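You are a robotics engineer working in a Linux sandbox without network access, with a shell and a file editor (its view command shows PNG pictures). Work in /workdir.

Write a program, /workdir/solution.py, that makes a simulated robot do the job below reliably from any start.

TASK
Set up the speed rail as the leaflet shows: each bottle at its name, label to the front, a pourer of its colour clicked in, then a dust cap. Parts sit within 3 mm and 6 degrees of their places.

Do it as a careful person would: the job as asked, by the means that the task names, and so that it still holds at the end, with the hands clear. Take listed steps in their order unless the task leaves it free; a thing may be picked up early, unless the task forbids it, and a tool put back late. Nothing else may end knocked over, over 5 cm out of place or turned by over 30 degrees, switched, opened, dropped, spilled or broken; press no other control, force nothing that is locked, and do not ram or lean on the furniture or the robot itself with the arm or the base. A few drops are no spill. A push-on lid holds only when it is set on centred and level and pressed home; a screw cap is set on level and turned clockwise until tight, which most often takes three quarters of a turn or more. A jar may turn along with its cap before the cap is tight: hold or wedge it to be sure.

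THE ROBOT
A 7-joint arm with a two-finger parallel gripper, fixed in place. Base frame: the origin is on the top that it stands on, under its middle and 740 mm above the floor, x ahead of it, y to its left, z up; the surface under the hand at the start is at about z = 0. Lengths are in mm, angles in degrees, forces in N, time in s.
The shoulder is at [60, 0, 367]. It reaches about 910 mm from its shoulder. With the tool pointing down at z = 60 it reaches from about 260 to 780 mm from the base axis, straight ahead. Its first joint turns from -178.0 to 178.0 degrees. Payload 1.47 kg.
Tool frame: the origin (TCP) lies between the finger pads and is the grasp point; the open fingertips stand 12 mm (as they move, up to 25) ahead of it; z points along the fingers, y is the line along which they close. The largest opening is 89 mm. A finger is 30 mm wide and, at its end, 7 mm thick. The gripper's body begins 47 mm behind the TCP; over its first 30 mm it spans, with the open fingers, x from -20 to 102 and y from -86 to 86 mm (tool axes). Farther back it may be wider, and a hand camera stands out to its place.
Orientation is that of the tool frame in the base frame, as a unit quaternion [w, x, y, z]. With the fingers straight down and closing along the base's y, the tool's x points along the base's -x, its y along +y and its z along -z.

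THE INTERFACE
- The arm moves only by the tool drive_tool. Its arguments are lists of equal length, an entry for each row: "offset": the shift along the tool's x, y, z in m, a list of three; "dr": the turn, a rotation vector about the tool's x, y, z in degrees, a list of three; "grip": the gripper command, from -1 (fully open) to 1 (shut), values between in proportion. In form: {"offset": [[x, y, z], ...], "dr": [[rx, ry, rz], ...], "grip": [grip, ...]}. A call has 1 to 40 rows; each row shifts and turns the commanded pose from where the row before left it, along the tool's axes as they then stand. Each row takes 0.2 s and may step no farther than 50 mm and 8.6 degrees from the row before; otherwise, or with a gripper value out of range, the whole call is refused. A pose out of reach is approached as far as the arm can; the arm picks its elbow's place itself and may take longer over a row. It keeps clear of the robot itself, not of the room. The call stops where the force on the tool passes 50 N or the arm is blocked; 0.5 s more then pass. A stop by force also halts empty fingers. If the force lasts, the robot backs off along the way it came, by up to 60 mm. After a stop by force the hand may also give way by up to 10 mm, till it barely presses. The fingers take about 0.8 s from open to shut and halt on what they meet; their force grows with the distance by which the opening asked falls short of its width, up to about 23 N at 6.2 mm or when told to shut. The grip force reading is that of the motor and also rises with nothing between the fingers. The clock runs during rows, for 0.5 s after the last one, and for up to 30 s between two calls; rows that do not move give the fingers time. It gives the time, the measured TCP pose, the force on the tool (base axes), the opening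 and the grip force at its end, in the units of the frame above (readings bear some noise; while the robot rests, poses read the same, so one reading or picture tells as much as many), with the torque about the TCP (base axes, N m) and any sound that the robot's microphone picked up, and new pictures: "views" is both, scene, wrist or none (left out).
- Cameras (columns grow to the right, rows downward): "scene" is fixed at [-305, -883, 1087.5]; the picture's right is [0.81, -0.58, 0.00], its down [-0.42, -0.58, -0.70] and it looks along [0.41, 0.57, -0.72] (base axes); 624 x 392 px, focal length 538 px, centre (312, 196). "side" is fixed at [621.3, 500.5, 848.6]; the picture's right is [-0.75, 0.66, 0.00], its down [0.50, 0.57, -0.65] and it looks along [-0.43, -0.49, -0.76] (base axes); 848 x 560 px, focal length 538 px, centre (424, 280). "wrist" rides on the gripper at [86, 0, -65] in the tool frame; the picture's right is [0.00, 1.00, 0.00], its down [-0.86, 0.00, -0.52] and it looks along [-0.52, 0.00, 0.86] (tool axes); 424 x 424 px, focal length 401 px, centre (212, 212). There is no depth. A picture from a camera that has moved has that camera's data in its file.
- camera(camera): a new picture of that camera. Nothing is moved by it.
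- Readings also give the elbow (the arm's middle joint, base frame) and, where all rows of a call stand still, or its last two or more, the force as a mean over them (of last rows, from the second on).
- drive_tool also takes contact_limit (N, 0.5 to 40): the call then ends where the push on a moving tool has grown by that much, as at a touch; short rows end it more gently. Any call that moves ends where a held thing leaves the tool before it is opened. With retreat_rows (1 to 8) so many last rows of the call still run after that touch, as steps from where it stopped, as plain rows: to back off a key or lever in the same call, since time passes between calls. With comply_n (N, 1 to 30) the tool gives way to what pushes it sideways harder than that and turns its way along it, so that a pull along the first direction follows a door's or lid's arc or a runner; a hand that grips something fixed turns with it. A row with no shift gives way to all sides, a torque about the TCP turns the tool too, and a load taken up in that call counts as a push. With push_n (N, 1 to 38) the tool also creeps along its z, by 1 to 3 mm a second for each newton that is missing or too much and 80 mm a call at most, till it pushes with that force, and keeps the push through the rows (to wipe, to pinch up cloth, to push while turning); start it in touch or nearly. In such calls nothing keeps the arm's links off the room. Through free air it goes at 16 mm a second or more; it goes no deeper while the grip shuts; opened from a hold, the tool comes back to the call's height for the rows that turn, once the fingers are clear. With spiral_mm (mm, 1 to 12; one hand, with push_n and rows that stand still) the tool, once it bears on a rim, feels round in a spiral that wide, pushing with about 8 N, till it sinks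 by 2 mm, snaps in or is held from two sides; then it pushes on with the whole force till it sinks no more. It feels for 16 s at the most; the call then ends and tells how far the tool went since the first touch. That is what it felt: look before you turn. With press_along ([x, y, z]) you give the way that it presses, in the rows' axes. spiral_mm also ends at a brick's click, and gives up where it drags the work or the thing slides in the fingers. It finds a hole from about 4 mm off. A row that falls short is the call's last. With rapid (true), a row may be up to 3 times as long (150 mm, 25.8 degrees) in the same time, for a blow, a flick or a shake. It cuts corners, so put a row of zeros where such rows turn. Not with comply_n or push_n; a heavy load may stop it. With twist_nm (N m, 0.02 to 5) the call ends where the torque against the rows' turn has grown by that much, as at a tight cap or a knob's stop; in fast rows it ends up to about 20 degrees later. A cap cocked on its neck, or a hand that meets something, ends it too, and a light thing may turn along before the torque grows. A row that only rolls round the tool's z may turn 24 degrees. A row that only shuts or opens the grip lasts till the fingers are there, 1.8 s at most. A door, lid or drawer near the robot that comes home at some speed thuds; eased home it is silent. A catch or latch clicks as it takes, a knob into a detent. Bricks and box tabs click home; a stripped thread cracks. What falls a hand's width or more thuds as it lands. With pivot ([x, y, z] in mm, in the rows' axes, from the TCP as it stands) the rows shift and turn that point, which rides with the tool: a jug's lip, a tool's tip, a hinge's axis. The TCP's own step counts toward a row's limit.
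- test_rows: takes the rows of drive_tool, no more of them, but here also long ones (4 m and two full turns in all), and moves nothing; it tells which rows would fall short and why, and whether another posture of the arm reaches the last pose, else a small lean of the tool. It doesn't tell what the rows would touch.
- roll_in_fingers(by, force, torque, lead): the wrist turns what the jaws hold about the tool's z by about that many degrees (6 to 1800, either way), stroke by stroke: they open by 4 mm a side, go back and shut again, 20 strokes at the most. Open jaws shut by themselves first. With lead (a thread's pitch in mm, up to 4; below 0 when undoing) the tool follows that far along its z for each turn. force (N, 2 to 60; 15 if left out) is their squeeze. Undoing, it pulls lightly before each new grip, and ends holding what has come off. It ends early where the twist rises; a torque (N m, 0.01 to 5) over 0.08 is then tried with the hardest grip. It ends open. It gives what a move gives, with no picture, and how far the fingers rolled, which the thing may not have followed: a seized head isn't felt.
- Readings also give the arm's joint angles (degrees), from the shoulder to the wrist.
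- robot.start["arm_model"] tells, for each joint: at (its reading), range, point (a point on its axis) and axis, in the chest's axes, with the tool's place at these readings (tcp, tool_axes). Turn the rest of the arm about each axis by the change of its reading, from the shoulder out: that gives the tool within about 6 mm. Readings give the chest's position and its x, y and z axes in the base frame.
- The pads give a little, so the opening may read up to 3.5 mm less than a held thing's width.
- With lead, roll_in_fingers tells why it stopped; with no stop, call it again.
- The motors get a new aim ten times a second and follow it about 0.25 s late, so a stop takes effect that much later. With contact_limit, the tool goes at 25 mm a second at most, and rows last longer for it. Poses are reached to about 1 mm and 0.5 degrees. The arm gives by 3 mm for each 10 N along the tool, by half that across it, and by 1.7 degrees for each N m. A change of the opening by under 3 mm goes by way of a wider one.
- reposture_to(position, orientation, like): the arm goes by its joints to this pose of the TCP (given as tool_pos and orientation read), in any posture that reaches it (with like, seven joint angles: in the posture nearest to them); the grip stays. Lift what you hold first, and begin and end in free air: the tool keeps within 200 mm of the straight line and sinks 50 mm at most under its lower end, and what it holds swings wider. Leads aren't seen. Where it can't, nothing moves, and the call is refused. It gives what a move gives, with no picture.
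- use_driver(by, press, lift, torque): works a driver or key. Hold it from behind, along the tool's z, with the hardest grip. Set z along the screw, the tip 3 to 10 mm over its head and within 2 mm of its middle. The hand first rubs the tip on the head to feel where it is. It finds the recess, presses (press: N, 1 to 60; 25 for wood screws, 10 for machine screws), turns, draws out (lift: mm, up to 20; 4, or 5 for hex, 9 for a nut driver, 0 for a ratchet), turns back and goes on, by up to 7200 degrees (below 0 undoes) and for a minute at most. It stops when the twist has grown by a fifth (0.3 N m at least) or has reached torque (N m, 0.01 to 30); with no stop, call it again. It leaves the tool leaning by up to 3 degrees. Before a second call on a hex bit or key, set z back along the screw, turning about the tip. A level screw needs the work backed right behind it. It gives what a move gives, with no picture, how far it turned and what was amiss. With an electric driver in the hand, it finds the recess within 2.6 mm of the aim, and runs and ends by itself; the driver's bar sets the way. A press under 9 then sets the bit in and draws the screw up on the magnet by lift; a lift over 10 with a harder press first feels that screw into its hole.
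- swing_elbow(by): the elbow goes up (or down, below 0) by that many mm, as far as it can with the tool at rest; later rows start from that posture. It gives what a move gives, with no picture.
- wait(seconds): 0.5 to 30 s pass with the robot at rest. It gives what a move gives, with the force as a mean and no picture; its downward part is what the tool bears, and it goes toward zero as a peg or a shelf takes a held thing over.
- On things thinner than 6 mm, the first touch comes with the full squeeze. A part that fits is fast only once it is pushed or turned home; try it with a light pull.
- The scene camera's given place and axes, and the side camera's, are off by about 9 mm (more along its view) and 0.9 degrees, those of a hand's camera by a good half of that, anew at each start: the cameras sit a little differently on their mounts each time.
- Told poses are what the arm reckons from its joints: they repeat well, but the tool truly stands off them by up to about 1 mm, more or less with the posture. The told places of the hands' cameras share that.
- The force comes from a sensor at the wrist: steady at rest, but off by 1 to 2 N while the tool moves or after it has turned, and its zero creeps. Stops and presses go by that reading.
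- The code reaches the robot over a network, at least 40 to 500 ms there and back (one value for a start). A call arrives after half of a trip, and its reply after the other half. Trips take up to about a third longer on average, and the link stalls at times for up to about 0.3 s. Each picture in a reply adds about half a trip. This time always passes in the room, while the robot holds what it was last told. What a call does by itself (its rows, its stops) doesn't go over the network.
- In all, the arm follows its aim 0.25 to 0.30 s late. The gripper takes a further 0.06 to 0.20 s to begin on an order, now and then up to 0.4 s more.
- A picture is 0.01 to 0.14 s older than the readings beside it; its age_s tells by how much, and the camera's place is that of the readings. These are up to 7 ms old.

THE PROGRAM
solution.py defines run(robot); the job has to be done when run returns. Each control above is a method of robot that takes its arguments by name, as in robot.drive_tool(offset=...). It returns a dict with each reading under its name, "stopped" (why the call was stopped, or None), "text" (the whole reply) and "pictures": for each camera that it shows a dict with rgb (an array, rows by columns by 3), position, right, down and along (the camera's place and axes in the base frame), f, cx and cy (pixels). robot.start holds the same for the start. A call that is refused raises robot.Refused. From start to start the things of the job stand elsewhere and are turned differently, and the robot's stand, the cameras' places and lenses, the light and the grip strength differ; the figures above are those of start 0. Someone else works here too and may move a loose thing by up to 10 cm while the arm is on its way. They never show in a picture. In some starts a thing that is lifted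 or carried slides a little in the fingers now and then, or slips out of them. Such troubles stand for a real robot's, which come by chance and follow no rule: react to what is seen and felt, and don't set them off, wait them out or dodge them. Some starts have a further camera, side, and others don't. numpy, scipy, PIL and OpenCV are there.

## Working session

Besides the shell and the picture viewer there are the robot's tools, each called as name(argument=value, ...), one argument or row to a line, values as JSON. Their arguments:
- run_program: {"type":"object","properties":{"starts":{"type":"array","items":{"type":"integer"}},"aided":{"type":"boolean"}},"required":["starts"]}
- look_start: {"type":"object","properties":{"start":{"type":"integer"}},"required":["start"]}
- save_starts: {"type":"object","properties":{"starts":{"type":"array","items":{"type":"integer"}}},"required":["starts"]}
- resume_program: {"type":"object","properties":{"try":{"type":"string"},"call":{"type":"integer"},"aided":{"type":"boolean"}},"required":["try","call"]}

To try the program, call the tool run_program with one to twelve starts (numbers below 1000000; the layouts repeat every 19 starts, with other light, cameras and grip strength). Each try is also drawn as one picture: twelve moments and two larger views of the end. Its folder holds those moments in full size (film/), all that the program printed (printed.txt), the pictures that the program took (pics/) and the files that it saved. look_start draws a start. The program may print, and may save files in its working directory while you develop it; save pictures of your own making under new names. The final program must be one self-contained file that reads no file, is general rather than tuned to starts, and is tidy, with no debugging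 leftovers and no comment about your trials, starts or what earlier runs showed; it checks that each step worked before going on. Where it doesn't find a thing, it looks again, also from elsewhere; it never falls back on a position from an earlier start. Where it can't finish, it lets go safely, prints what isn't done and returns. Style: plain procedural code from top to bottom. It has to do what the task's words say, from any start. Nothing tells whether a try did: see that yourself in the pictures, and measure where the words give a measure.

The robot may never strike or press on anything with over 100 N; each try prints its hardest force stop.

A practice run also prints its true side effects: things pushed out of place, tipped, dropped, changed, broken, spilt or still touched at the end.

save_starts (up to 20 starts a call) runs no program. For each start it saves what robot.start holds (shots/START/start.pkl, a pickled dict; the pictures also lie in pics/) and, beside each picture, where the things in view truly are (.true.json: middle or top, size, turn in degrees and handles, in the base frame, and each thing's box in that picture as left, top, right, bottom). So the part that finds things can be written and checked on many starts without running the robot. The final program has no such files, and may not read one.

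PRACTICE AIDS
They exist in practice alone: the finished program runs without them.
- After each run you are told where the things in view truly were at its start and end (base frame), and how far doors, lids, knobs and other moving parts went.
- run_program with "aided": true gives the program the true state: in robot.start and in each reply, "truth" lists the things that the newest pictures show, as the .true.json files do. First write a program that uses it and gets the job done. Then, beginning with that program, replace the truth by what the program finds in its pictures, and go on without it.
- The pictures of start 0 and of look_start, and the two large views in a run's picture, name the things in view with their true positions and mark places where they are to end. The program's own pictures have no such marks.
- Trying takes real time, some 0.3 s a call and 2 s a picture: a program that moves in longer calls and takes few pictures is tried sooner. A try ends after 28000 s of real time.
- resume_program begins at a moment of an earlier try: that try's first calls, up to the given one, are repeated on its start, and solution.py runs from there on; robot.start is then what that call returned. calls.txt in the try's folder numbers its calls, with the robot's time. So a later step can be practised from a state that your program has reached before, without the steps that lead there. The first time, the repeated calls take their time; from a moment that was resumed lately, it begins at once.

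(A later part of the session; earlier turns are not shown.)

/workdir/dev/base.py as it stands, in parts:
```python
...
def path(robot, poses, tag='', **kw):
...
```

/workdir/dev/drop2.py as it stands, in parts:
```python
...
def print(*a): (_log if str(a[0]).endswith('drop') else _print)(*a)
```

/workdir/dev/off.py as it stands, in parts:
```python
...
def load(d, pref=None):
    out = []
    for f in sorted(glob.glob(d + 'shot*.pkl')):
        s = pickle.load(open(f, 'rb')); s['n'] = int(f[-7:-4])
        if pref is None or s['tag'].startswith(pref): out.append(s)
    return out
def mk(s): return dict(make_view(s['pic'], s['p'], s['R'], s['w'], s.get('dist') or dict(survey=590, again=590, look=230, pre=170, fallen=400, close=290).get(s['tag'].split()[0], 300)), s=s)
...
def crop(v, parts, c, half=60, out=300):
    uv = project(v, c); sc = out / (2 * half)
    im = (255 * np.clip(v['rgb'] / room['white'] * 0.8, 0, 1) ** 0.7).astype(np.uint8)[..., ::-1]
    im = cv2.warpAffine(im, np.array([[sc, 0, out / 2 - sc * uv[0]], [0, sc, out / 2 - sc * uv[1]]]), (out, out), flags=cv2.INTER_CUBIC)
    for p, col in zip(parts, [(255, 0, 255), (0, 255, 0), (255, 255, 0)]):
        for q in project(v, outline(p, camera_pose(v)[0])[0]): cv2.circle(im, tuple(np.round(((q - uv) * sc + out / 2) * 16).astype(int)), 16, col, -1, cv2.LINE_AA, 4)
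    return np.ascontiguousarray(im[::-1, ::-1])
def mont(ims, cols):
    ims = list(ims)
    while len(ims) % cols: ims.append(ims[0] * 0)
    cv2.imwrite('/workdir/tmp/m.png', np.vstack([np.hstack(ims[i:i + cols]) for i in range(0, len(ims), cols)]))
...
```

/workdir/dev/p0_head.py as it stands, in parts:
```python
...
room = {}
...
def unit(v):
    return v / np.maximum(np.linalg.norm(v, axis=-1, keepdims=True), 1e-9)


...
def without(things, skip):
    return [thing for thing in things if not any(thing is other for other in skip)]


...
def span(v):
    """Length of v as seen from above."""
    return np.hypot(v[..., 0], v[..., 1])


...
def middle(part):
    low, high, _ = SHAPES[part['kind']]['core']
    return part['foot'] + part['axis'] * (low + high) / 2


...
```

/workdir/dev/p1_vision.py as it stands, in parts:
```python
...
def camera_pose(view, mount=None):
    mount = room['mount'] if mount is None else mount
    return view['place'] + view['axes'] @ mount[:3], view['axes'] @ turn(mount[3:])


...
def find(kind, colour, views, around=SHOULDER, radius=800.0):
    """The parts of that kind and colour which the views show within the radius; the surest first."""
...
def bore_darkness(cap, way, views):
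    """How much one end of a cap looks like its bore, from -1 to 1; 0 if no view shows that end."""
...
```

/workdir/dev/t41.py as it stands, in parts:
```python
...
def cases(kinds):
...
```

```bash
cd /workdir/dev && time python t41.py pourer cap
```

```text
013_start19 83 brown pourer t90/90 0.88 0.80 [-0.11 -0.08  0.55] 
013_start19 96 brown pourer t89/90 0.85 0.83 [-0.07 -0.06  0.2 ] 
013_start19 99 brown pourer t90/90 0.85 0.81 [-0.85 -0.67  0.86] 
013_start19 125 yellow pourer t69/None 0.89 0.76  
013_start19 128 yellow pourer t89/None 0.89 0.83  
014_start19 100 brown pourer t90/90 0.86 0.80 [-0.86 -1.13 -0.11] 
014_start19 103 brown pourer t90/90 0.84 0.85 [-0.39 -0.43 -0.18] 
014_start19 119 green pourer t89/None 0.92 0.83  
014_start41 85 green pourer t68/None 0.85 0.76  
014_start41 101 red pourer t94/90 0.85 0.67 [0.7  0.41 2.5 ] 
014_start41 105 red pourer t94/90 0.83 0.61 [2.59 0.17 3.52] BAD
014_start41 107 red pourer t93/90 0.85 0.68 [0.78 0.59 2.63] 
014_start41 113 red pourer t87/90 0.84 0.81 [-0.24  0.56 -0.8 ] 
014_start41 115 red pourer t93/90 0.84 0.68 [0.46 0.34 1.87] 
014_start41 133 brown pourer t90/90 0.89 0.77 [-0.08 -0.69  0.42] 
014_start41 136 brown pourer t89/90 0.88 0.76 [-0.48 -0.71 -0.17] 
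014_start42 104 red pourer t90/90 0.90 0.87 [ 0.5  -0.45  0.91] 
014_start42 110 red pourer t90/90 0.87 0.94 [0.82 0.52 0.94] 
014_start42 171 black cap t92/89 0.54 0.94 [-0.44 -0.04  1.23] 
014_start42 174 black cap t88/89 0.69 0.97 [ 0.58 -0.28  0.43] 
014_start45 89 red pourer t89/90 0.90 0.83 [-0.06  0.29  0.85] 
014_start45 92 red pourer t72/90 0.89 0.65 [1.82 2.1  5.26] BAD
014_start45 95 red pourer t90/90 0.81 0.68 [3.75 4.19 9.63] BAD
014_start45 131 yellow pourer t90/None 0.85 0.91  
014_start45 134 yellow pourer t91/None 0.90 0.73  
014_start45 159 black cap t92/89 0.74 0.99 [-1.58  0.27  0.96] 
014_start45 173 black cap t90/90 0.70 0.89 [-0.22  0.64  0.57] 
014_start45 176 black cap t89/89 0.80 0.95 [-0.79  0.04  0.2 ] 
014_start47 59 green pourer t0/None 0.75 0.63  
014_start47 80 blue pourer t69/None 0.81 0.93  
014_start47 91 blue pourer t90/None 0.88 0.83  
014_start47 94 blue pourer t89/None 0.90 0.81  
014_start47 139 black cap t91/89 0.70 0.90 [0.17 0.5  0.26] 
017_start19 178 black cap t88/89 0.71 0.97 [ 0.82 -0.26  0.93] 
017_start19 189 black cap t90/89 0.62 0.91 [0.89 0.43 0.01] 
017_start41 132 brown pourer t90/90 0.90 0.75 [ 0.37  0.58 -0.61] 
017_start41 135 brown pourer t87/90 0.90 0.71 [-0.71  0.25 -1.23] 
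017_start44 139 brown pourer t85/86 0.85 0.96 [-0.02  0.24  0.97] 
017_start44 142 brown pourer t90/90 0.89 0.86 [-0.66  0.1   0.98] 
017_start45 173 yellow pourer t91/None 0.87 0.83  
017_start45 176 yellow pourer t90/None 0.87 0.90  
017_start45 187 yellow pourer t68/None 0.81 0.96  
017_start48 110 orange pourer t69/70 0.88 0.86 [-0.26  0.2  -0.21] 
017_start48 113 orange pourer t88/90 0.88 0.83 [ 0.39  0.8  -0.2 ] 
019_start45 9 yellow pourer t89/None 0.88 0.83  
020_start19 15 black cap t92/90 0.75 0.91 [ 0.87 -0.51  0.3 ] 
020_start19 18 black cap t87/89 0.82 0.93 [ 0.8  -0.26  0.26] 
022_start50 193 orange pourer t69/70 0.92 0.78 [ 0.17  0.3  -0.45] 
022_start50 196 orange pourer t69/71 0.89 0.79 [0.13 1.25 1.86] 
022_start50 212 red pourer t90/90 0.90 0.83 [1.5  0.86 0.84] 
022_start50 215 red pourer t89/90 0.88 0.82 [-0.17  1.2   0.98] 
022_start50 246 brown pourer t87/90 0.87 0.78 [ 1.86 -0.24  0.84] 
022_start50 251 green pourer t0/None 0.73 0.54  BAD
022_start50 260 green pourer t92/None 0.88 0.48  BAD
022_start50 266 green pourer t86/None 0.76 0.50  BAD
022_start50 275 green pourer t92/None 0.87 0.46  BAD
022_start50 278 green pourer t93/None 0.88 0.47  BAD
022_start50 281 green pourer t91/None 0.87 0.47  BAD
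022_start50 287 green pourer t92/None 0.87 0.49  BAD
022_start50 290 green pourer t90/None 0.87 0.47  BAD
022_start50 304 yellow pourer t69/None 0.93 0.73  
022_start50 307 yellow pourer t68/None 0.90 0.88  
022_start50 312 green pourer t91/None 0.89 0.45  BAD
022_start50 315 green pourer t90/None 0.86 0.46  BAD
022_start50 318 green pourer t90/None 0.88 0.46  BAD
022_start50 324 green pourer t92/None 0.89 0.44  BAD
022_start50 336 green pourer t93/None 0.85 0.49  BAD
022_start50 339 green pourer t91/None 0.87 0.44  BAD
022_start50 342 green pourer t91/None 0.81 0.50  BAD
022_start50 348 green pourer t91/None 0.88 0.47  BAD
022_start50 415 black cap t87/89 0.71 0.96 [ 1.86 -0.86  1.32] 
022_start51 124 red pourer t90/90 0.85 0.82 [-0.37  0.03 -0.4 ] 
022_start51 127 red pourer t90/90 0.87 0.88 [-0.99  0.44 -0.08] 
022_start51 143 green pourer t69/None 0.93 0.71  
022_start51 146 green pourer t71/None 0.86 0.81  
022_start51 189 blue pourer t70/None 0.88 0.52  BAD
022_start51 208 brown pourer t69/70 0.90 0.80 [-0.13  0.7  -0.99] 
022_start51 254 yellow pourer t70/None 0.84 0.89  
022_start51 342 black cap t92/89 0.72 0.95 [-1.42  1.15  0.38] 
022_start51 372 black cap t92/89 0.74 0.94 [-1.31  1.75  0.93] 
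022_start51 438 black cap t91/89 0.50 0.97 [-0.41  0.73 -0.13] 
022_start51 449 black cap t89/90 0.66 0.96 [-0.63  1.81 -0.26] 
022_start51 452 black cap t92/90 0.71 0.93 [ 0.69  1.33 -0.06] 
022_start52 193 red pourer t91/90 0.89 0.80 [-0.47  1.38 -0.69] 
022_start52 209 orange pourer t90/90 0.85 0.86 [-0.57  0.28  0.57] 
022_start52 212 orange pourer t92/90 0.89 0.84 [-0.62  1.28  1.64] 
022_start52 228 blue pourer t68/None 0.86 0.85  
022_start52 244 brown pourer t69/70 0.86 0.82 [-0.38  0.23 -0.1 ] 
022_start52 263 yellow pourer t69/None 0.83 0.85  
022_start52 266 yellow pourer t69/None 0.87 0.86  
022_start52 319 black cap t90/89 0.64 0.96 [-0.1   1.03  0.33] 
022_start52 324 black cap t88/89 0.72 0.99 [ 0.49 -0.01  0.78] 
022_start52 335 black cap t88/89 0.70 0.95 [-0.33  0.87 -0.32] 
022_start52 338 black cap t91/89 0.84 0.94 [ 0.31 -0.37  1.6 ] 
022_start53 101 yellow pourer t69/None 0.90 0.81  
022_start53 114 green pourer t69/None 0.79 0.89  
022_start53 127 red pourer t90/90 0.87 0.90 [ 0.12  0.03 -0.1 ] 
022_start53 148 brown pourer t69/70 0.79 0.89 [ 0.7  -0.67  0.81] 
022_start53 152 green pourer t69/None 0.79 0.91  
022_start53 154 yellow pourer t69/None 0.91 0.82  
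real	0m56.669s
user	0m55.846s
sys	0m0.596s
```

View /workdir/tmp/m.png

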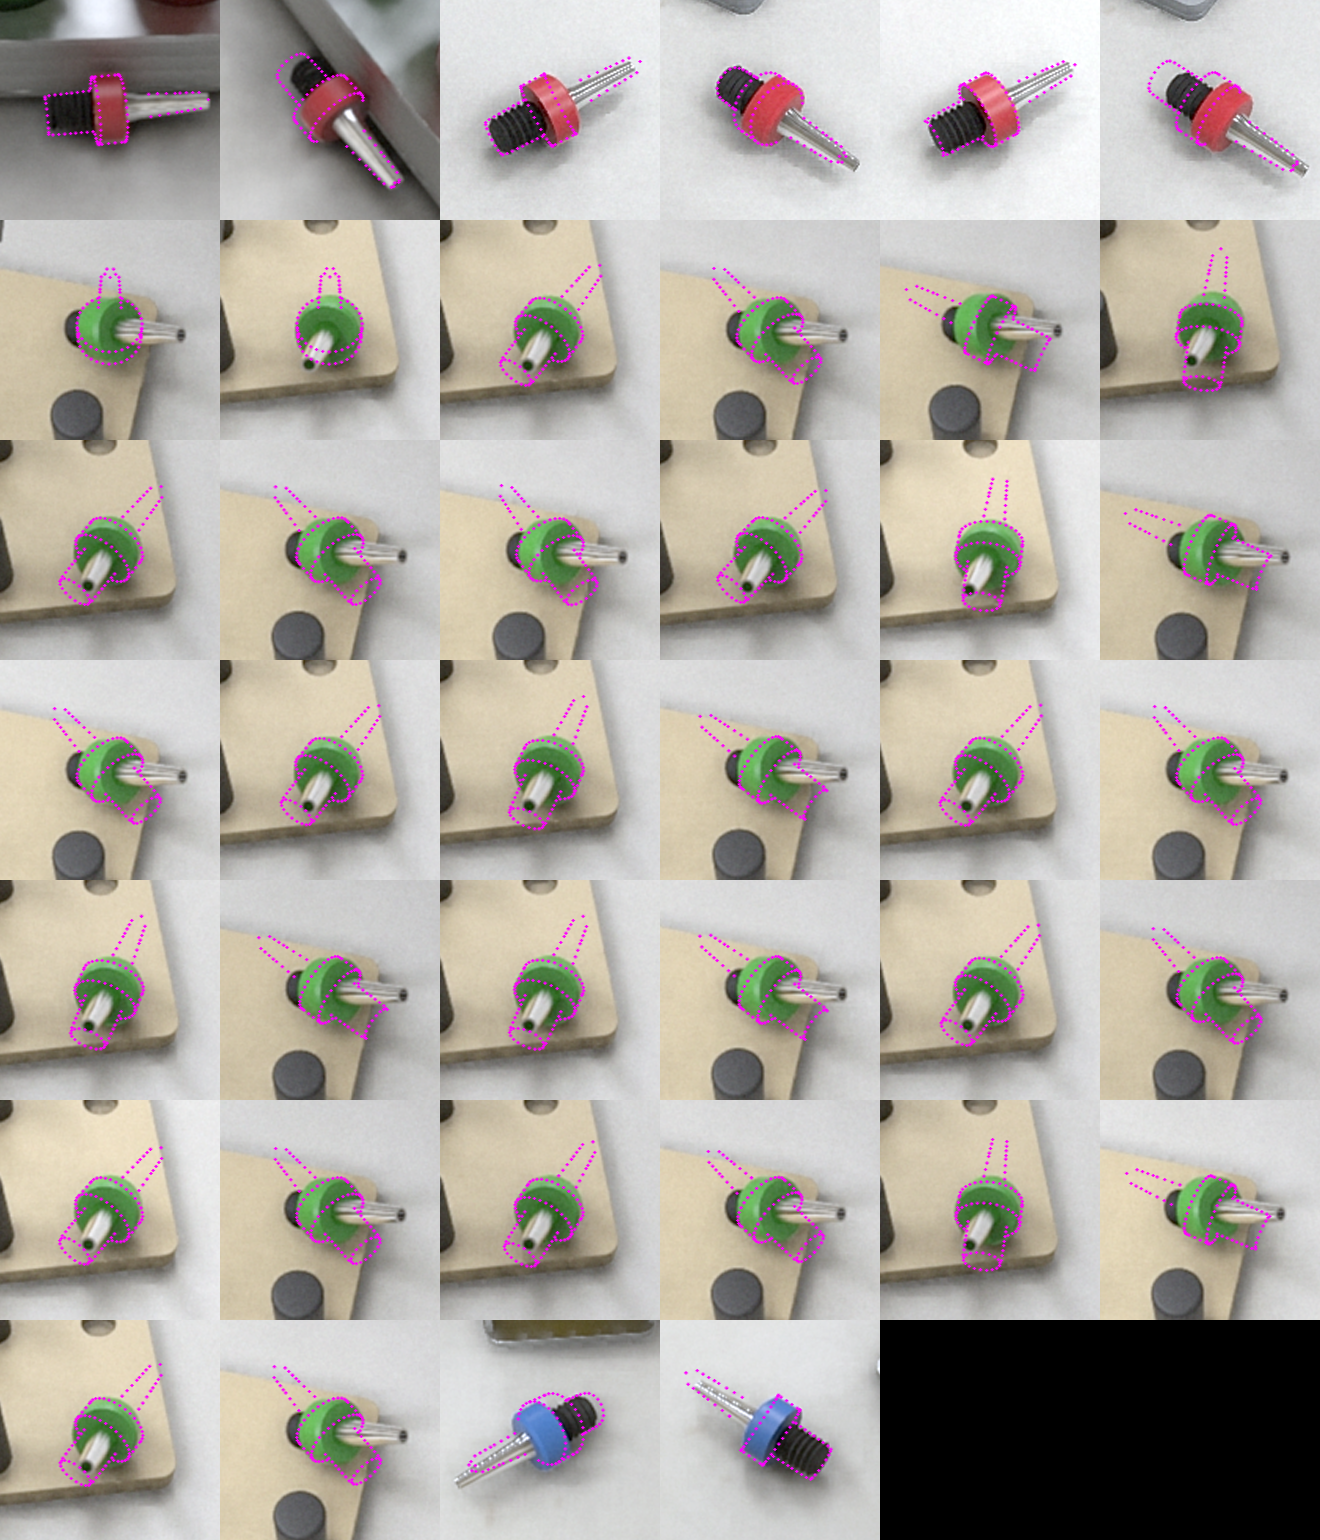

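```bash
cd /workdir && grep -n "PRINT\|INJECT\|plan_shove" runs/022_start51/log.txt | cut -c1-220; echo;  grep -n "PRINT\|INJECT\|plan_shove" runs/022_start52/log.txt | cut -c1-220; echo; grep -n "PRINT\|INJECT\|plan_shove" runs/022_start53/log.txt | cut -c1-220; echo; grep -n "plan_shove" runs/022_start50/log.txt | cut -c1-220
```

```text
24:  162 c84 INJECT bottle [292.4, -60.8, 348.1]
31:  216 c110 plan_shove [green bottle [298.4, -295.9, 24.2] t90 b60 s0.85/0.59] -> [[392.3, -126.5, 46.4], h120/l20, [-44.7, -78.1, 0.0]]
56:  382 c202 INJECT bottle [400.1, -7.0, 353.3]
80:  507 c274 INJECT bottle [266.7, -112.0, 240.9]
121:  726 c397 INJECT bottle [244.9, 175.2, 348.2]
163:  913 c506 INJECT pourer [319.1, 306.4, 139.7]
193: 1073 c593 INJECT pourer [351.9, -277.6, 143.3]
222: 1228 c681 INJECT pourer [335.7, 242.3, 167.1]
233: 1312 c733 PRINT orange pourer: the hand can't find it
239: 1346 c750 INJECT pourer [309.2, -230.7, 181.2]
247: 1396 c780 PRINT tonic pourer: the pourer is no longer where it was
264: 1472 c828 INJECT pourer [349.0, -219.6, 139.6]
285: 1594 c899 INJECT pourer [271.4, -184.7, 237.8]
317: 1727 c983 plan_shove [yellow pourer [329.1, -182.1, -1.9] t0 b0 s0.85/0.60] -> [[340.6, -141.3, 31.8], h75/l20, [-0.0, -160.0, 0.0]]
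345: 1903 c1096 PRINT orange pourer: the hand can't find it
351: 1933 c1113 INJECT cap [362.2, 155.8, 211.2]
370: 2028 c1175 INJECT cap [339.4, -100.8, 262.9]
389: 2124 c1236 INJECT cap [330.4, -206.1, 249.5]
408: 2218 c1297 INJECT cap [268.3, 268.7, 218.8]
434: 2363 c1365 PRINT cola cap: the cap does not go in
462: 2529 c1440 PRINT cola cap: the cap does not go in
491: 2692 c1515 PRINT cola cap: the cap does not go in
520: 2857 c1590 PRINT cola cap: the cap does not go in
548: 3017 c1665 PRINT cola cap: the cap does not go in
576: 3178 c1740 PRINT cola cap: the cap does not go in
599: 3307 c1817 INJECT cap [405.4, -318.1, 125.5]
620: 3427 c1889 PRINT Not done: orange pourer, orange cap

11:  112 c51 INJECT bottle [370.0, 162.8, 352.8]
35:  263 c131 INJECT bottle [229.5, -33.8, 239.9]
52:  396 c201 PRINT lime bottle: the hand can't find it
62:  489 c240 INJECT bottle [222.9, 109.9, 239.7]
77:  624 c308 PRINT orange bottle: the hand can't find it
84:  672 c326 INJECT bottle [232.9, -105.9, 240.3]
118:  817 c408 INJECT bottle [393.9, 63.3, 352.8]
166: 1146 c587 PRINT lime bottle: the hand can't find it
172: 1184 c603 INJECT pourer [344.9, 210.4, 167.8]
198: 1327 c672 INJECT pourer [302.9, 187.6, 233.9]
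226: 1495 c761 INJECT pourer [307.8, -211.6, 235.2]
248: 1621 c830 INJECT pourer [398.9, 31.4, 230.9]
269: 1756 c903 INJECT pourer [236.0, -177.4, 239.5]
302: 1931 c1000 INJECT cap [255.0, 52.9, 278.3]
331: 2083 c1089 INJECT cap [298.4, -242.6, 238.8]
349: 2195 c1154 INJECT cap [433.2, -74.9, 233.7]
368: 2323 c1225 INJECT cap [277.1, -201.6, 230.7]
389: 2467 c1306 PRINT Not done: lime bottle, lime pourer, lime cap

12:  106 c53 INJECT bottle [304.7, -33.3, 352.0]
73:  438 c249 INJECT bottle [320.1, 226.3, 352.3]
147:  776 c457 INJECT pourer [391.0, 240.6, 244.0]
155:  822 c483 plan_shove [yellow pourer [392.6, 207.5, 5.2] t69 b-87 s0.90/0.81] -> None
156:  822 c483 PRINT lemon pourer: the hand can't get at it
162:  879 c500 INJECT pourer [398.8, 36.1, 276.0]
170:  925 c526 plan_shove [green pourer [355.7, -6.1, 6.4] t69 b9 s0.79/0.89] -> None
171:  925 c526 PRINT lime pourer: the hand can't get at it
177:  982 c543 INJECT pourer [260.6, 322.7, 202.6]
210: 1139 c642 INJECT pourer [397.4, 113.3, 268.9]
218: 1178 c668 plan_shove [brown pourer [358.7, 45.9, 5.8] t69 b-12 s0.79/0.89] -> None
219: 1178 c668 PRINT cola pourer: the hand can't get at it
224: 1212 c672 plan_shove [brown pourer [359.7, 46.0, 7.9] t68 b-12 s0.80/0.89] -> None
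225: 1212 c672 PRINT cola pourer: the hand can't get at it
230: 1248 c678 plan_shove [green pourer [355.6, -6.1, 5.7] t69 b9 s0.79/0.91] -> None
231: 1248 c678 PRINT lime pourer: the hand can't get at it
236: 1287 c685 plan_shove [yellow pourer [392.7, 207.2, 5.7] t69 b-87 s0.91/0.82] -> None
237: 1287 c685 PRINT lemon pourer: the hand can't get at it
243: 1338 c702 INJECT cap [203.3, -3.3, 288.5]
273: 1478 c798 INJECT cap [269.5, 231.8, 275.0]
288: 1552 c848 PRINT Not done: cola pourer, lime pourer, lemon pourer, cola cap, lime cap, lemon cap

18:  162 c78 plan_shove [orange bottle [387.0, -212.2, 28.2] t91 b-121 s0.63/0.67] -> [[384.8, -364.1, 49.7], h-60/l30, [-16.3, 47.3, 0.0]]
21:  191 c94 plan_shove [orange bottle [375.4, -205.5, 28.0] t91 b-121 s0.81/0.74] -> [[351.0, -380.7, 49.4], h-30/l30, [0.4, 50.0, 0.0]]
24:  230 c116 plan_shove [orange bottle [375.7, -205.0, 28.2] t91 b-121 s0.73/0.76] -> [[349.8, -379.9, 49.8], h-30/l30, [0.9, 50.0, 0.0]]
27:  265 c138 plan_shove [orange bottle [377.3, -205.7, 28.3] t91 b-122 s0.72/0.72] -> [[348.0, -379.9, 49.9], h-30/l30, [2.0, 50.0, 0.0]]
31:  302 c160 plan_shove [orange bottle [376.7, -205.2, 28.1] t91 b-122 s0.73/0.72] -> [[343.3, -167.8, 49.2], h0/l20, [6.8, -49.5, 0.0]]
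277: 1763 c970 plan_shove [brown pourer [311.3, 80.8, 0.2] t0 b0 s0.75/0.80] -> [[322.8, 39.9, 31.8], h105/l-20, [0.0, 160.0, 0.0]]
```

```bash
cd /workdir && sed -n 405,465p runs/022_start51/log.txt | cut -c1-230; sed -n 576,598p runs/022_start51/log.txt | cut -c1-230
```

```text
 2203 c1289 plan_transfer [black cap [232.9, 402.2, 12.3] t0 b0 s0.73/0.95, 0] -> [[[232.9, 402.2, 55.3], h12/l18], 18.5, 4.0]
 2207 c1292   refine pick_up [v333] black cap [233.0, 402.0, 12.3] t0 b0 s0.61/0.86 moved [0.2, -0.3, -0.0]
 2218 c1297   ! [268.3, 268.7, 218.8] off 0.9 [56, -4, -11, 140, 12, 59, 31] [0.0, 0.0, -0.4] w 28.1  thud 
 2218 c1297 INJECT cap [268.3, 268.7, 218.8]
 2218 c1297 cola cap: drop
 2220 c1299 > survey [, 0]
 2236 c1313   CROSS False [[-41.0, -41.4, -0.6, 130.8, -0.8, 62.7, 0.6], [186.5, -347.7, 520.0], h-70/l-28, [-41.0, -41.4, -0.6, 130.8, -0.8, 62.7, 0.6]]
 2241 c1317 parts [black cap [290.1, 283.3, 9.7] t91 b149 s0.87/0.92, black cap [265.8, 382.5, 20.3] t90 b117 s0.86/0.88, black cap [349.8, -244.6, 10.1] t90 b152 s0.59/0.89]
 2255 c1323 locate [, cap, 0] -> [black cap [290.3, 283.9, 10.0] t92 b150 s0.72/0.95, [v342, v343]]
 2261 c1327 plan_transfer [black cap [290.3, 283.9, 10.0] t92 b150 s0.72/0.95, 0] -> [[[269.6, 295.9, 31.7], h-30/l-27], 18.5, 4.0]
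 2275 c1335   refine pick_up [v345] black cap [291.2, 283.3, 10.0] t92 b150 s0.66/0.90 moved [0.9, -0.6, 0.0]
 2289 c1343   refine hover [v346] black cap [247.0, 174.1, 219.3] t2 b-170 s0.14/0.77 moved [1.3, -0.2, -0.5]
 2289 c1343   refine hover [v346] brown pourer [246.2, 174.8, 142.0] t0 b0 s0.84/0.93 moved [0.9, 0.1, 0.0]
 2293 c1346   ! [269.1, 176.7, 232.7] off 37.5 [35, 23, -12, 117, 20, 105, 8] [0.2, -0.1, 0.7] w 18.9 stopped in row 4: the force on the tool changed by as much as was aske  
 2311 c1347   ! [264.7, 179.2, 233.0] off 5.1 [34, 23, -11, 117, 20, 104, 9] [1.0, -0.8, 6.9] w 18.9   
 2312 c1348   ! [264.5, 179.3, 232.8] off 37.3 [34, 23, -11, 118, 20, 104, 9] [0.1, 0.0, 0.0] w 18.9 stopped in row 2: the force on the tool changed by as much as was aske  
 2312 c1348 lower_to [, -2, 3] -> False
 2314 c1351   refine hover [v347] black cap [246.5, 174.4, 220.6] t1 b-177 s0.14/0.79 moved [0.8, 0.0, -0.1]
 2314 c1351   refine hover [v347] brown pourer [245.3, 174.7, 142.0] t0 b0 s0.87/0.93 moved [-0.9, -0.1, 0.0]
 2318 c1354   ! [268.6, 176.8, 232.3] off 37.8 [33, 24, -11, 116, 20, 105, 9] [0.4, 0.2, 0.8] w 18.9 stopped in row 4: the force on the tool changed by as much as was aske  
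 2335 c1355   ! [266.8, 172.5, 232.6] off 4.7 [32, 24, -10, 117, 19, 105, 8] [0.8, 0.8, 6.7] w 18.9   
 2337 c1356   ! [266.5, 172.7, 232.4] off 37.3 [32, 23, -10, 117, 19, 105, 8] [0.2, 0.5, 1.2] w 18.9 stopped in row 2: the force on the tool changed by as much as was aske  
 2337 c1356 lower_to [, -2, 3] -> False
 2339 c1359   refine hover [v348] black cap [245.0, 173.8, 219.9] t1 b-177 s0.14/0.79 moved [0.3, 0.1, -0.0]
 2339 c1359   refine hover [v348] brown pourer [244.6, 174.7, 142.1] t0 b0 s0.87/0.95 moved [-0.7, 0.0, 0.0]
 2343 c1362   ! [267.3, 176.4, 232.1] off 37.5 [32, 24, -10, 116, 20, 106, 9] [0.1, -0.2, 1.2] w 18.9 stopped in row 4: the force on the tool changed by as much as was aske  
 2360 c1363   ! [265.4, 171.7, 232.4] off 5.1 [31, 24, -9, 117, 19, 105, 9] [0.6, 1.0, 6.5] w 18.9   
 2361 c1364   ! [265.2, 172.1, 232.2] off 37.4 [31, 24, -9, 117, 19, 105, 9] [-0.1, 0.1, 0.1] w 18.9 stopped in row 2: the force on the tool changed by as much as was aske  
 2361 c1364 lower_to [, -2, 3] -> False
 2363 c1365 PRINT cola cap: the cap does not go in
 2364 c1366 > set_down [, [269.4, 295.5, 32.2], h-30/l-27]
 2375 c1370   ! [268.0, 295.0, 31.6] off 6.6 [55, 28, 7, 140, -68, 33, 157] [0.0, 0.2, 0.3] w 18.4 stopped in row 15: the force on the tool changed by as much as was ask  
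 2378 c1372 let_go [] -> black cap [289.2, 282.3, 11.0] t95 b150 s0.14/0.79
 2380 c1374 > survey [, 0]
 2399 c1388   CROSS False [[-40.6, -41.5, -0.9, 130.9, -0.8, 62.8, 0.5], [186.5, -347.7, 520.0], h-70/l-28, [-40.6, -41.5, -0.9, 130.9, -0.8, 62.8, 0.5]]
 2405 c1392 parts [black cap [265.6, 382.8, 20.5] t90 b117 s0.87/0.91, black cap [288.7, 283.2, 8.9] t90 b150 s0.87/0.90, black cap [349.8, -244.2, 9.5] t90 b151 s0.60/0.92]
 2421 c1398 locate [, cap, 0] -> [black cap [289.1, 283.6, 9.4] t91 b150 s0.74/0.95, [v357, v358]]
 2426 c1402 plan_transfer [black cap [289.1, 283.6, 9.4] t91 b150 s0.74/0.95, 0] -> [[[268.4, 295.5, 31.7], h-30/l-27], 18.5, 4.0]
 2441 c1410   refine pick_up [v360] black cap [289.7, 284.1, 9.4] t91 b150 s0.67/0.88 moved [0.5, 0.5, 0.0]
 2455 c1418   refine hover [v361] black cap [246.2, 174.2, 219.1] t1 b-171 s0.14/0.69 moved [0.9, 0.0, -0.7]
 2455 c1418   refine hover [v361] brown pourer [246.3, 174.9, 142.1] t0 b0 s0.85/0.94 moved [1.7, 0.2, -0.0]
 2459 c1421   ! [268.3, 176.4, 232.4] off 36.5 [37, 23, -15, 117, 21, 104, 8] [0.2, -0.1, 1.0] w 18.9 stopped in row 4: the force on the tool changed by as much as was aske  
 2477 c1422   ! [266.2, 172.1, 232.5] off 4.8 [36, 22, -14, 118, 20, 104, 8] [0.7, 1.0, 9.6] w 18.9   
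 2478 c1423   ! [266.0, 171.9, 232.4] off 37.1 [36, 22, -14, 118, 20, 104, 8] [0.0, 0.1, 1.0] w 18.9 stopped in row 2: the force on the tool changed by as much as was aske  
 2478 c1423 lower_to [, -2, 3] -> False
 2480 c1426   refine hover [v362] black cap [246.0, 174.5, 219.8] t0 b-59 s0.14/0.70 moved [0.0, -0.0, 0.0]
 2480 c1426   refine hover [v362] brown pourer [245.0, 174.5, 142.1] t0 b0 s0.87/0.95 moved [-1.4, -0.4, 0.0]
 2484 c1429   ! [267.1, 176.6, 232.3] off 37.5 [36, 23, -13, 117, 20, 104, 8] [0.3, 0.0, 1.2] w 18.9 stopped in row 4: the force on the tool changed by as much as was aske  
 2502 c1430   ! [265.6, 171.9, 232.4] off 4.9 [35, 22, -12, 118, 20, 104, 8] [0.9, 1.3, 10.2] w 18.9   
 2503 c1431   ! [265.6, 171.5, 232.2] off 37.0 [35, 22, -12, 118, 19, 104, 8] [0.2, 0.0, 0.6] w 18.9 stopped in row 2: the force on the tool changed by as much as was aske  
 2503 c1431 lower_to [, -2, 3] -> False
 2505 c1434   refine hover [v363] black cap [244.1, 174.3, 220.3] t2 b-179 s0.14/0.78 moved [0.5, -0.1, 0.2]
 2505 c1434   refine hover [v363] brown pourer [244.3, 174.4, 142.1] t0 b0 s0.87/0.92 moved [-0.6, -0.2, 0.0]
 2509 c1437   ! [266.5, 176.4, 231.9] off 37.6 [34, 23, -12, 117, 20, 105, 9] [0.2, -0.2, 0.6] w 18.9 stopped in row 4: the force on the tool changed by as much as was aske  
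 2526 c1438   ! [264.5, 172.1, 232.3] off 4.8 [33, 23, -11, 118, 20, 105, 8] [0.9, 0.8, 7.1] w 18.9   
 2528 c1439   ! [263.9, 172.0, 231.9] off 37.3 [33, 23, -11, 118, 20, 104, 9] [-0.1, 0.3, 1.6] w 18.9 stopped in row 2: the force on the tool changed by as much as was aske  
 2528 c1439 lower_to [, -2, 3] -> False
 2529 c1440 PRINT cola cap: the cap does not go in
 2531 c1441 > set_down [, [268.6, 295.3, 31.5], h-30/l-27]
 2541 c1445   ! [268.8, 295.5, 30.5] off 6.0 [56, 28, 6, 140, -68, 32, 157] [-0.2, -0.3, 0.6] w 18.0 stopped in row 16: the force on the tool changed by as much as was ask  
 2544 c1447 let_go [] -> black cap [289.5, 283.3, 9.8] t94 b150 s0.14/0.78
 3178 c1740 PRINT cola cap: the cap does not go in
 3180 c1741 > set_down [, [268.3, 298.3, 31.9], h-27/l-27]
 3190 c1745   ! [268.4, 297.8, 32.1] off 7.2 [51, 28, 12, 140, -73, 34, 157] [0.4, 0.0, 0.3] w 18.9 stopped in row 15: the force on the tool changed by as much as was ask  
 3193 c1747 let_go [] -> black cap [290.1, 286.5, 11.1] t94 b153 s0.14/0.72
 3196 c1749 > survey [, 0]
 3212 c1763   CROSS False [[-40.7, -41.4, -0.9, 130.8, -0.8, 62.7, 0.7], [186.5, -347.7, 520.0], h-70/l-28, [-40.7, -41.4, -0.9, 130.8, -0.8, 62.7, 0.7]]
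 3217 c1767 parts [black cap [265.7, 382.5, 21.0] t90 b117 s0.86/0.91, black cap [289.2, 286.9, 10.7] t91 b153 s0.85/0.90, black cap [349.4, -244.4, 8.5] t90 b151 s0.61/0.90]
 3231 c1773 locate [, cap, 0] -> [black cap [289.9, 286.8, 9.6] t92 b154 s0.74/0.92, [v432, v433]]
 3238 c1777 plan_transfer [black cap [253.0, 304.8, 8.2] t88 b-26 s0.74/0.92, 0] -> [[[274.5, 294.3, 31.7], h154/l-27], 18.5, 4.0]
 3251 c1785   refine pick_up [v435] black cap [254.0, 304.5, 8.2] t88 b-26 s0.87/0.98 moved [0.9, -0.3, 0.0]
 3268 c1794   refine hover [v436] black cap [245.3, 174.6, 220.0] t2 b5 s0.14/0.94 moved [-0.7, 0.1, 0.0]
 3268 c1794   refine hover [v436] brown pourer [246.8, 174.2, 142.2] t0 b0 s0.81/0.95 moved [0.4, -0.2, -0.0]
 3274 c1797   ! [268.8, 175.7, 199.4] off 2.7 [33, 22, -9, 122, 19, 94, 9] [-0.5, -0.1, 1.2] w 18.9 stopped in row 14: the force on the tool changed by as much as was ask  
 3274 c1797 lower_to [, -2, 3] -> True
 3277 c1799 let_go [] -> black cap [246.2, 174.2, 174.6] t0 b62 s0.14/0.94
 3277 c1800 is_seen [, black cap [246.8, 174.2, 174.0] t0 b0 s0.14/0.94, 0] -> True
 3277 c1800 > fit_part [, cap, 5]
 3289 c1808 locate [, cap, 5] -> [black cap [349.6, -244.0, 9.3] t91 b152 s0.50/0.97, [v438, v439]]
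 3289 c1808 plan_transfer [black cap [313.5, -224.6, 8.5] t89 b-28 s0.50/0.97, 5] -> None
 3289 c1808 plan_rearranging [black cap [313.5, -224.6, 8.5] t89 b-28 s0.50/0.97] -> [[[329.6, -233.2, 30.7], h-28/l15], 18.5, 0.0, False]
 3295 c1811   refine pick_up [v440] black cap [314.2, -225.5, 8.5] t89 b-28 s0.57/0.94 moved [0.6, -1.0, 0.0]
 3302 c1814 > set_down [, [435.9, -359.0, 30.8], h-130/l15]
 3307 c1817   ! [405.4, -318.1, 125.5] off 1.8 [-43, 25, -4, 118, 18, 47, 38] [-0.4, -0.5, -0.5] w 28.1  thud 
```

```bash
cd /workdir/dev && cat > t42.py <<'E'
from off import *
from t41 import cases
ims=[]
for d,n,kind,col,S,foot,t in cases(['cap']):
    room.update(trays=[]); room.update(S[0]['room'])
    k=n+2
    while True:
        f='/workdir/runs/%s/shot%03d.pkl'%(d,k)
        if not os.path.exists(f): break
        s=pickle.load(open(f,'rb'))
        if s['tag']!='look_at' or s['dist'] not in (240,300,380): break
        S.append(s); k+=1
    V=[mk(s) for s in S]
    g=min([p for p in room['loose'] if p['kind']=='cap'],key=lambda p:span(middle(p)-foot))
    p=min(find(kind,col,V[:2],middle(g),130),key=lambda p:span(middle(p)-middle(g)))
    room['loose']=without(room['loose'],[g])
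    out=[]
    for v in V:
        r=[bore_darkness(p,w,[v]) for w in (1,-1)]
        c=[w*unit(camera_pose(v)[0]-middle(p)-w*20.5*p['axis'])@p['axis'] for w in (1,-1)]
        out.append('%+.1f/%+.1f(%.2f)'%(*r,max(c)))
        im=crop(v,[],middle(p),55,170); cv2.putText(im,'%d %+.1f %+.1f'%(v['s']['n'],*r),(2,12),0,0.4,(0,0,255),1); ims.append(im)
    while len(ims)%4: ims.append(ims[0]*0)
    print(d,n,out)
mont(ims,8)
E
python t42.py
```

```text
Traceback (most recent call last):
  File "/workdir/dev/t42.py", line 22, in <module>
    im=crop(v,[],middle(p),55,170); cv2.putText(im,'%d %+.1f %+.1f'%(v['s']['n'],*r),(2,12),0,0.4,(0,0,255),1); ims.append(im)
                                                                     ~~~~~~^^^^^
KeyError: 'n'
```

View /workdir/tmp/m.png

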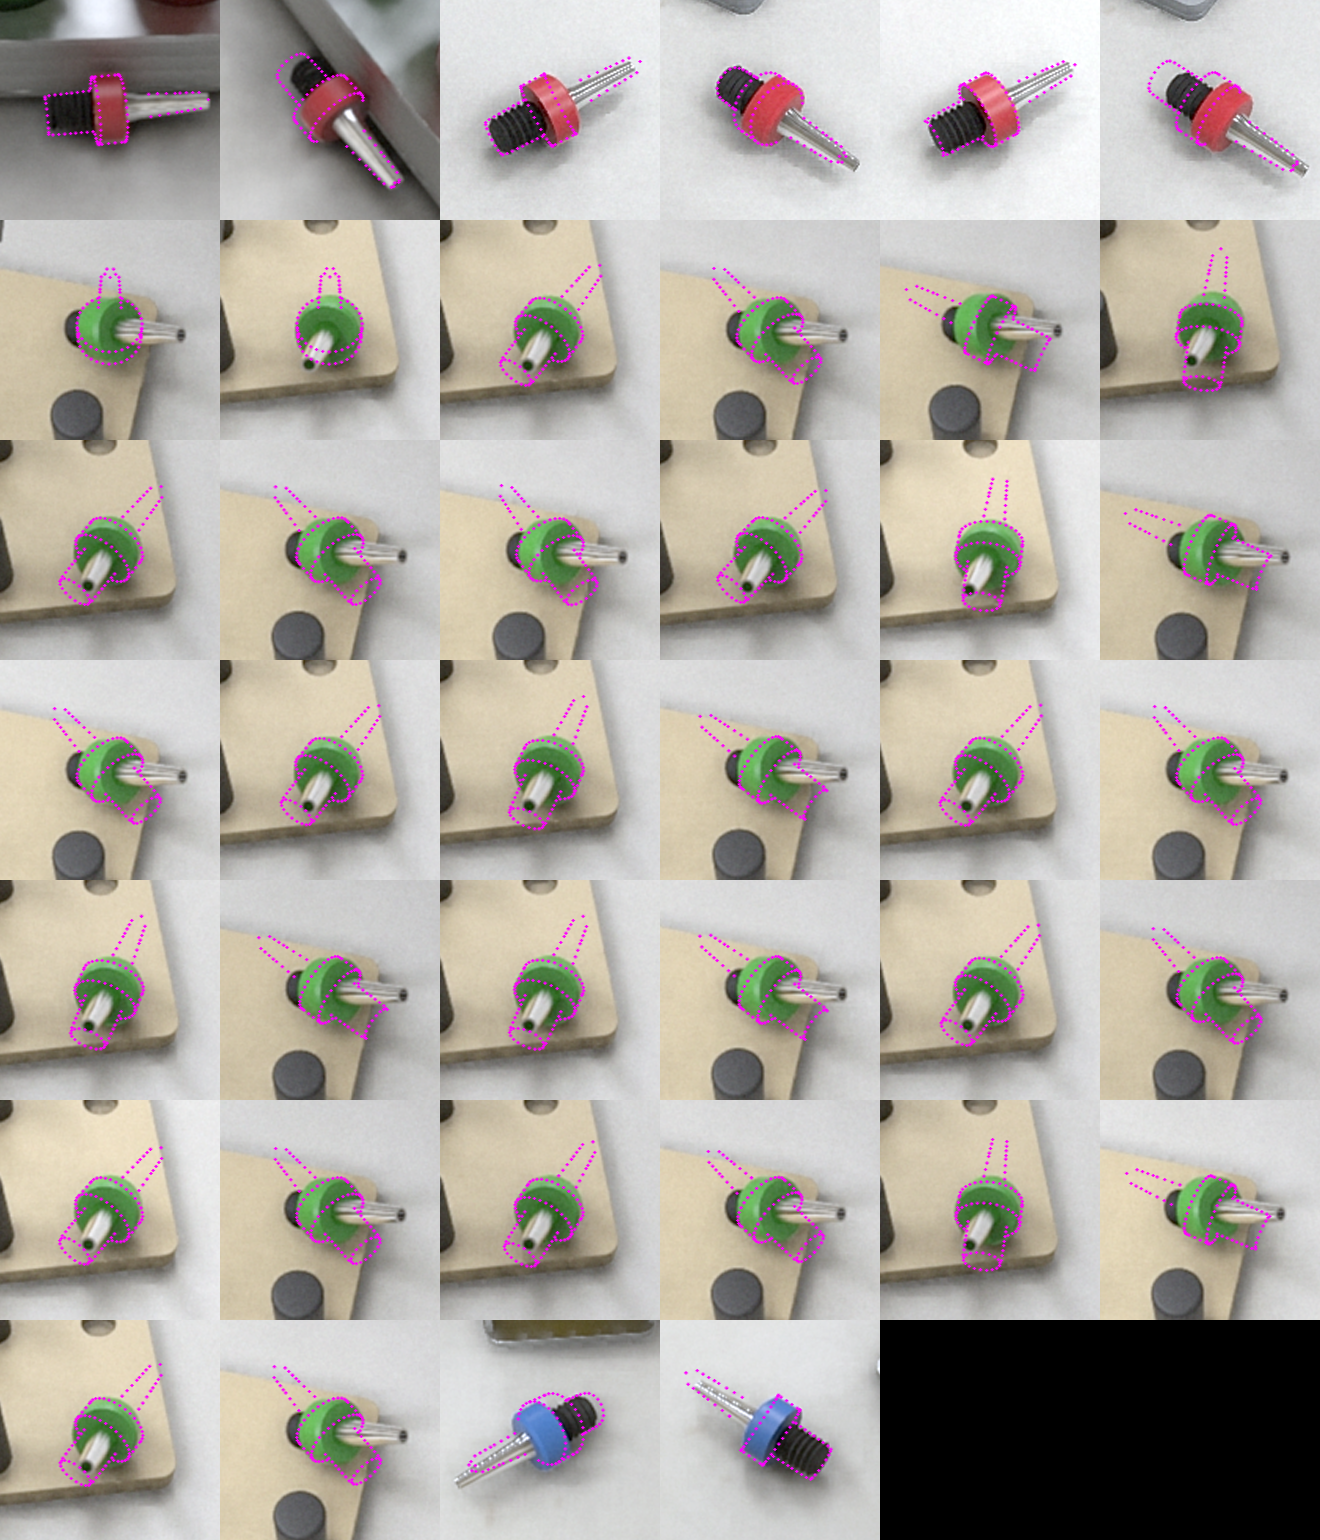

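```bash
cd /workdir/dev && sed -i "s/(v\['s'\]\['n'\],\*r)/(n,*r)/" t42.py && python t42.py
```

```text
014_start42 171 ['+0.0/+0.0(0.23)', '+0.0/-1.0(0.49)']
014_start42 174 ['-1.0/+0.0(0.37)', '+0.0/+0.0(0.06)']
014_start45 159 ['+0.0/+0.0(0.00)', '+0.0/-1.0(0.41)']
014_start45 173 ['+0.0/+0.0(0.26)', '-1.0/+0.0(0.43)']
014_start45 176 ['-1.0/+0.0(0.34)', '+0.0/+0.0(0.04)']
014_start47 139 ['+0.0/+0.0(0.10)', '+0.0/-1.0(0.47)']
017_start19 178 ['+0.0/+0.0(-0.05)', '-1.0/+0.0(0.44)']
017_start19 189 ['+0.0/+0.0(-0.05)', '+0.0/+0.0(0.24)', '+0.0/-1.0(0.70)']
020_start19 15 ['+1.0/+0.0(0.37)', '+0.0/+0.0(0.19)']
020_start19 18 ['+0.0/+0.0(0.13)', '+0.0/+0.0(0.29)', '-1.0/+0.0(0.74)']
022_start50 415 ['-1.0/+0.0(0.35)', '+0.0/+0.0(0.10)']
022_start51 342 ['+0.0/+0.0(0.29)', '+0.0/+0.0(0.17)', '-1.0/+0.0(0.71)']
022_start51 372 ['+0.0/+0.0(0.30)', '+0.0/+0.0(0.16)', '-1.0/+0.0(0.70)']
022_start51 438 ['+0.0/+0.0(0.32)', '+0.0/-1.0(0.44)']
022_start51 449 ['+0.0/+0.0(-0.02)', '+0.0/-1.0(0.40)']
022_start51 452 ['+0.0/+0.0(0.23)', '+0.0/+0.0(0.23)', '+0.0/-1.0(0.76)']
022_start52 319 ['+0.0/+0.0(-0.08)', '+0.0/-1.0(0.43)']
022_start52 324 ['+0.0/+0.0(-0.01)', '-1.0/+0.0(0.41)']
022_start52 335 ['-1.0/+0.0(0.34)', '+0.0/+0.0(0.25)']
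022_start52 338 ['+0.0/+0.0(0.26)', '+0.0/+0.0(0.18)', '-1.0/+0.0(0.72)']
```

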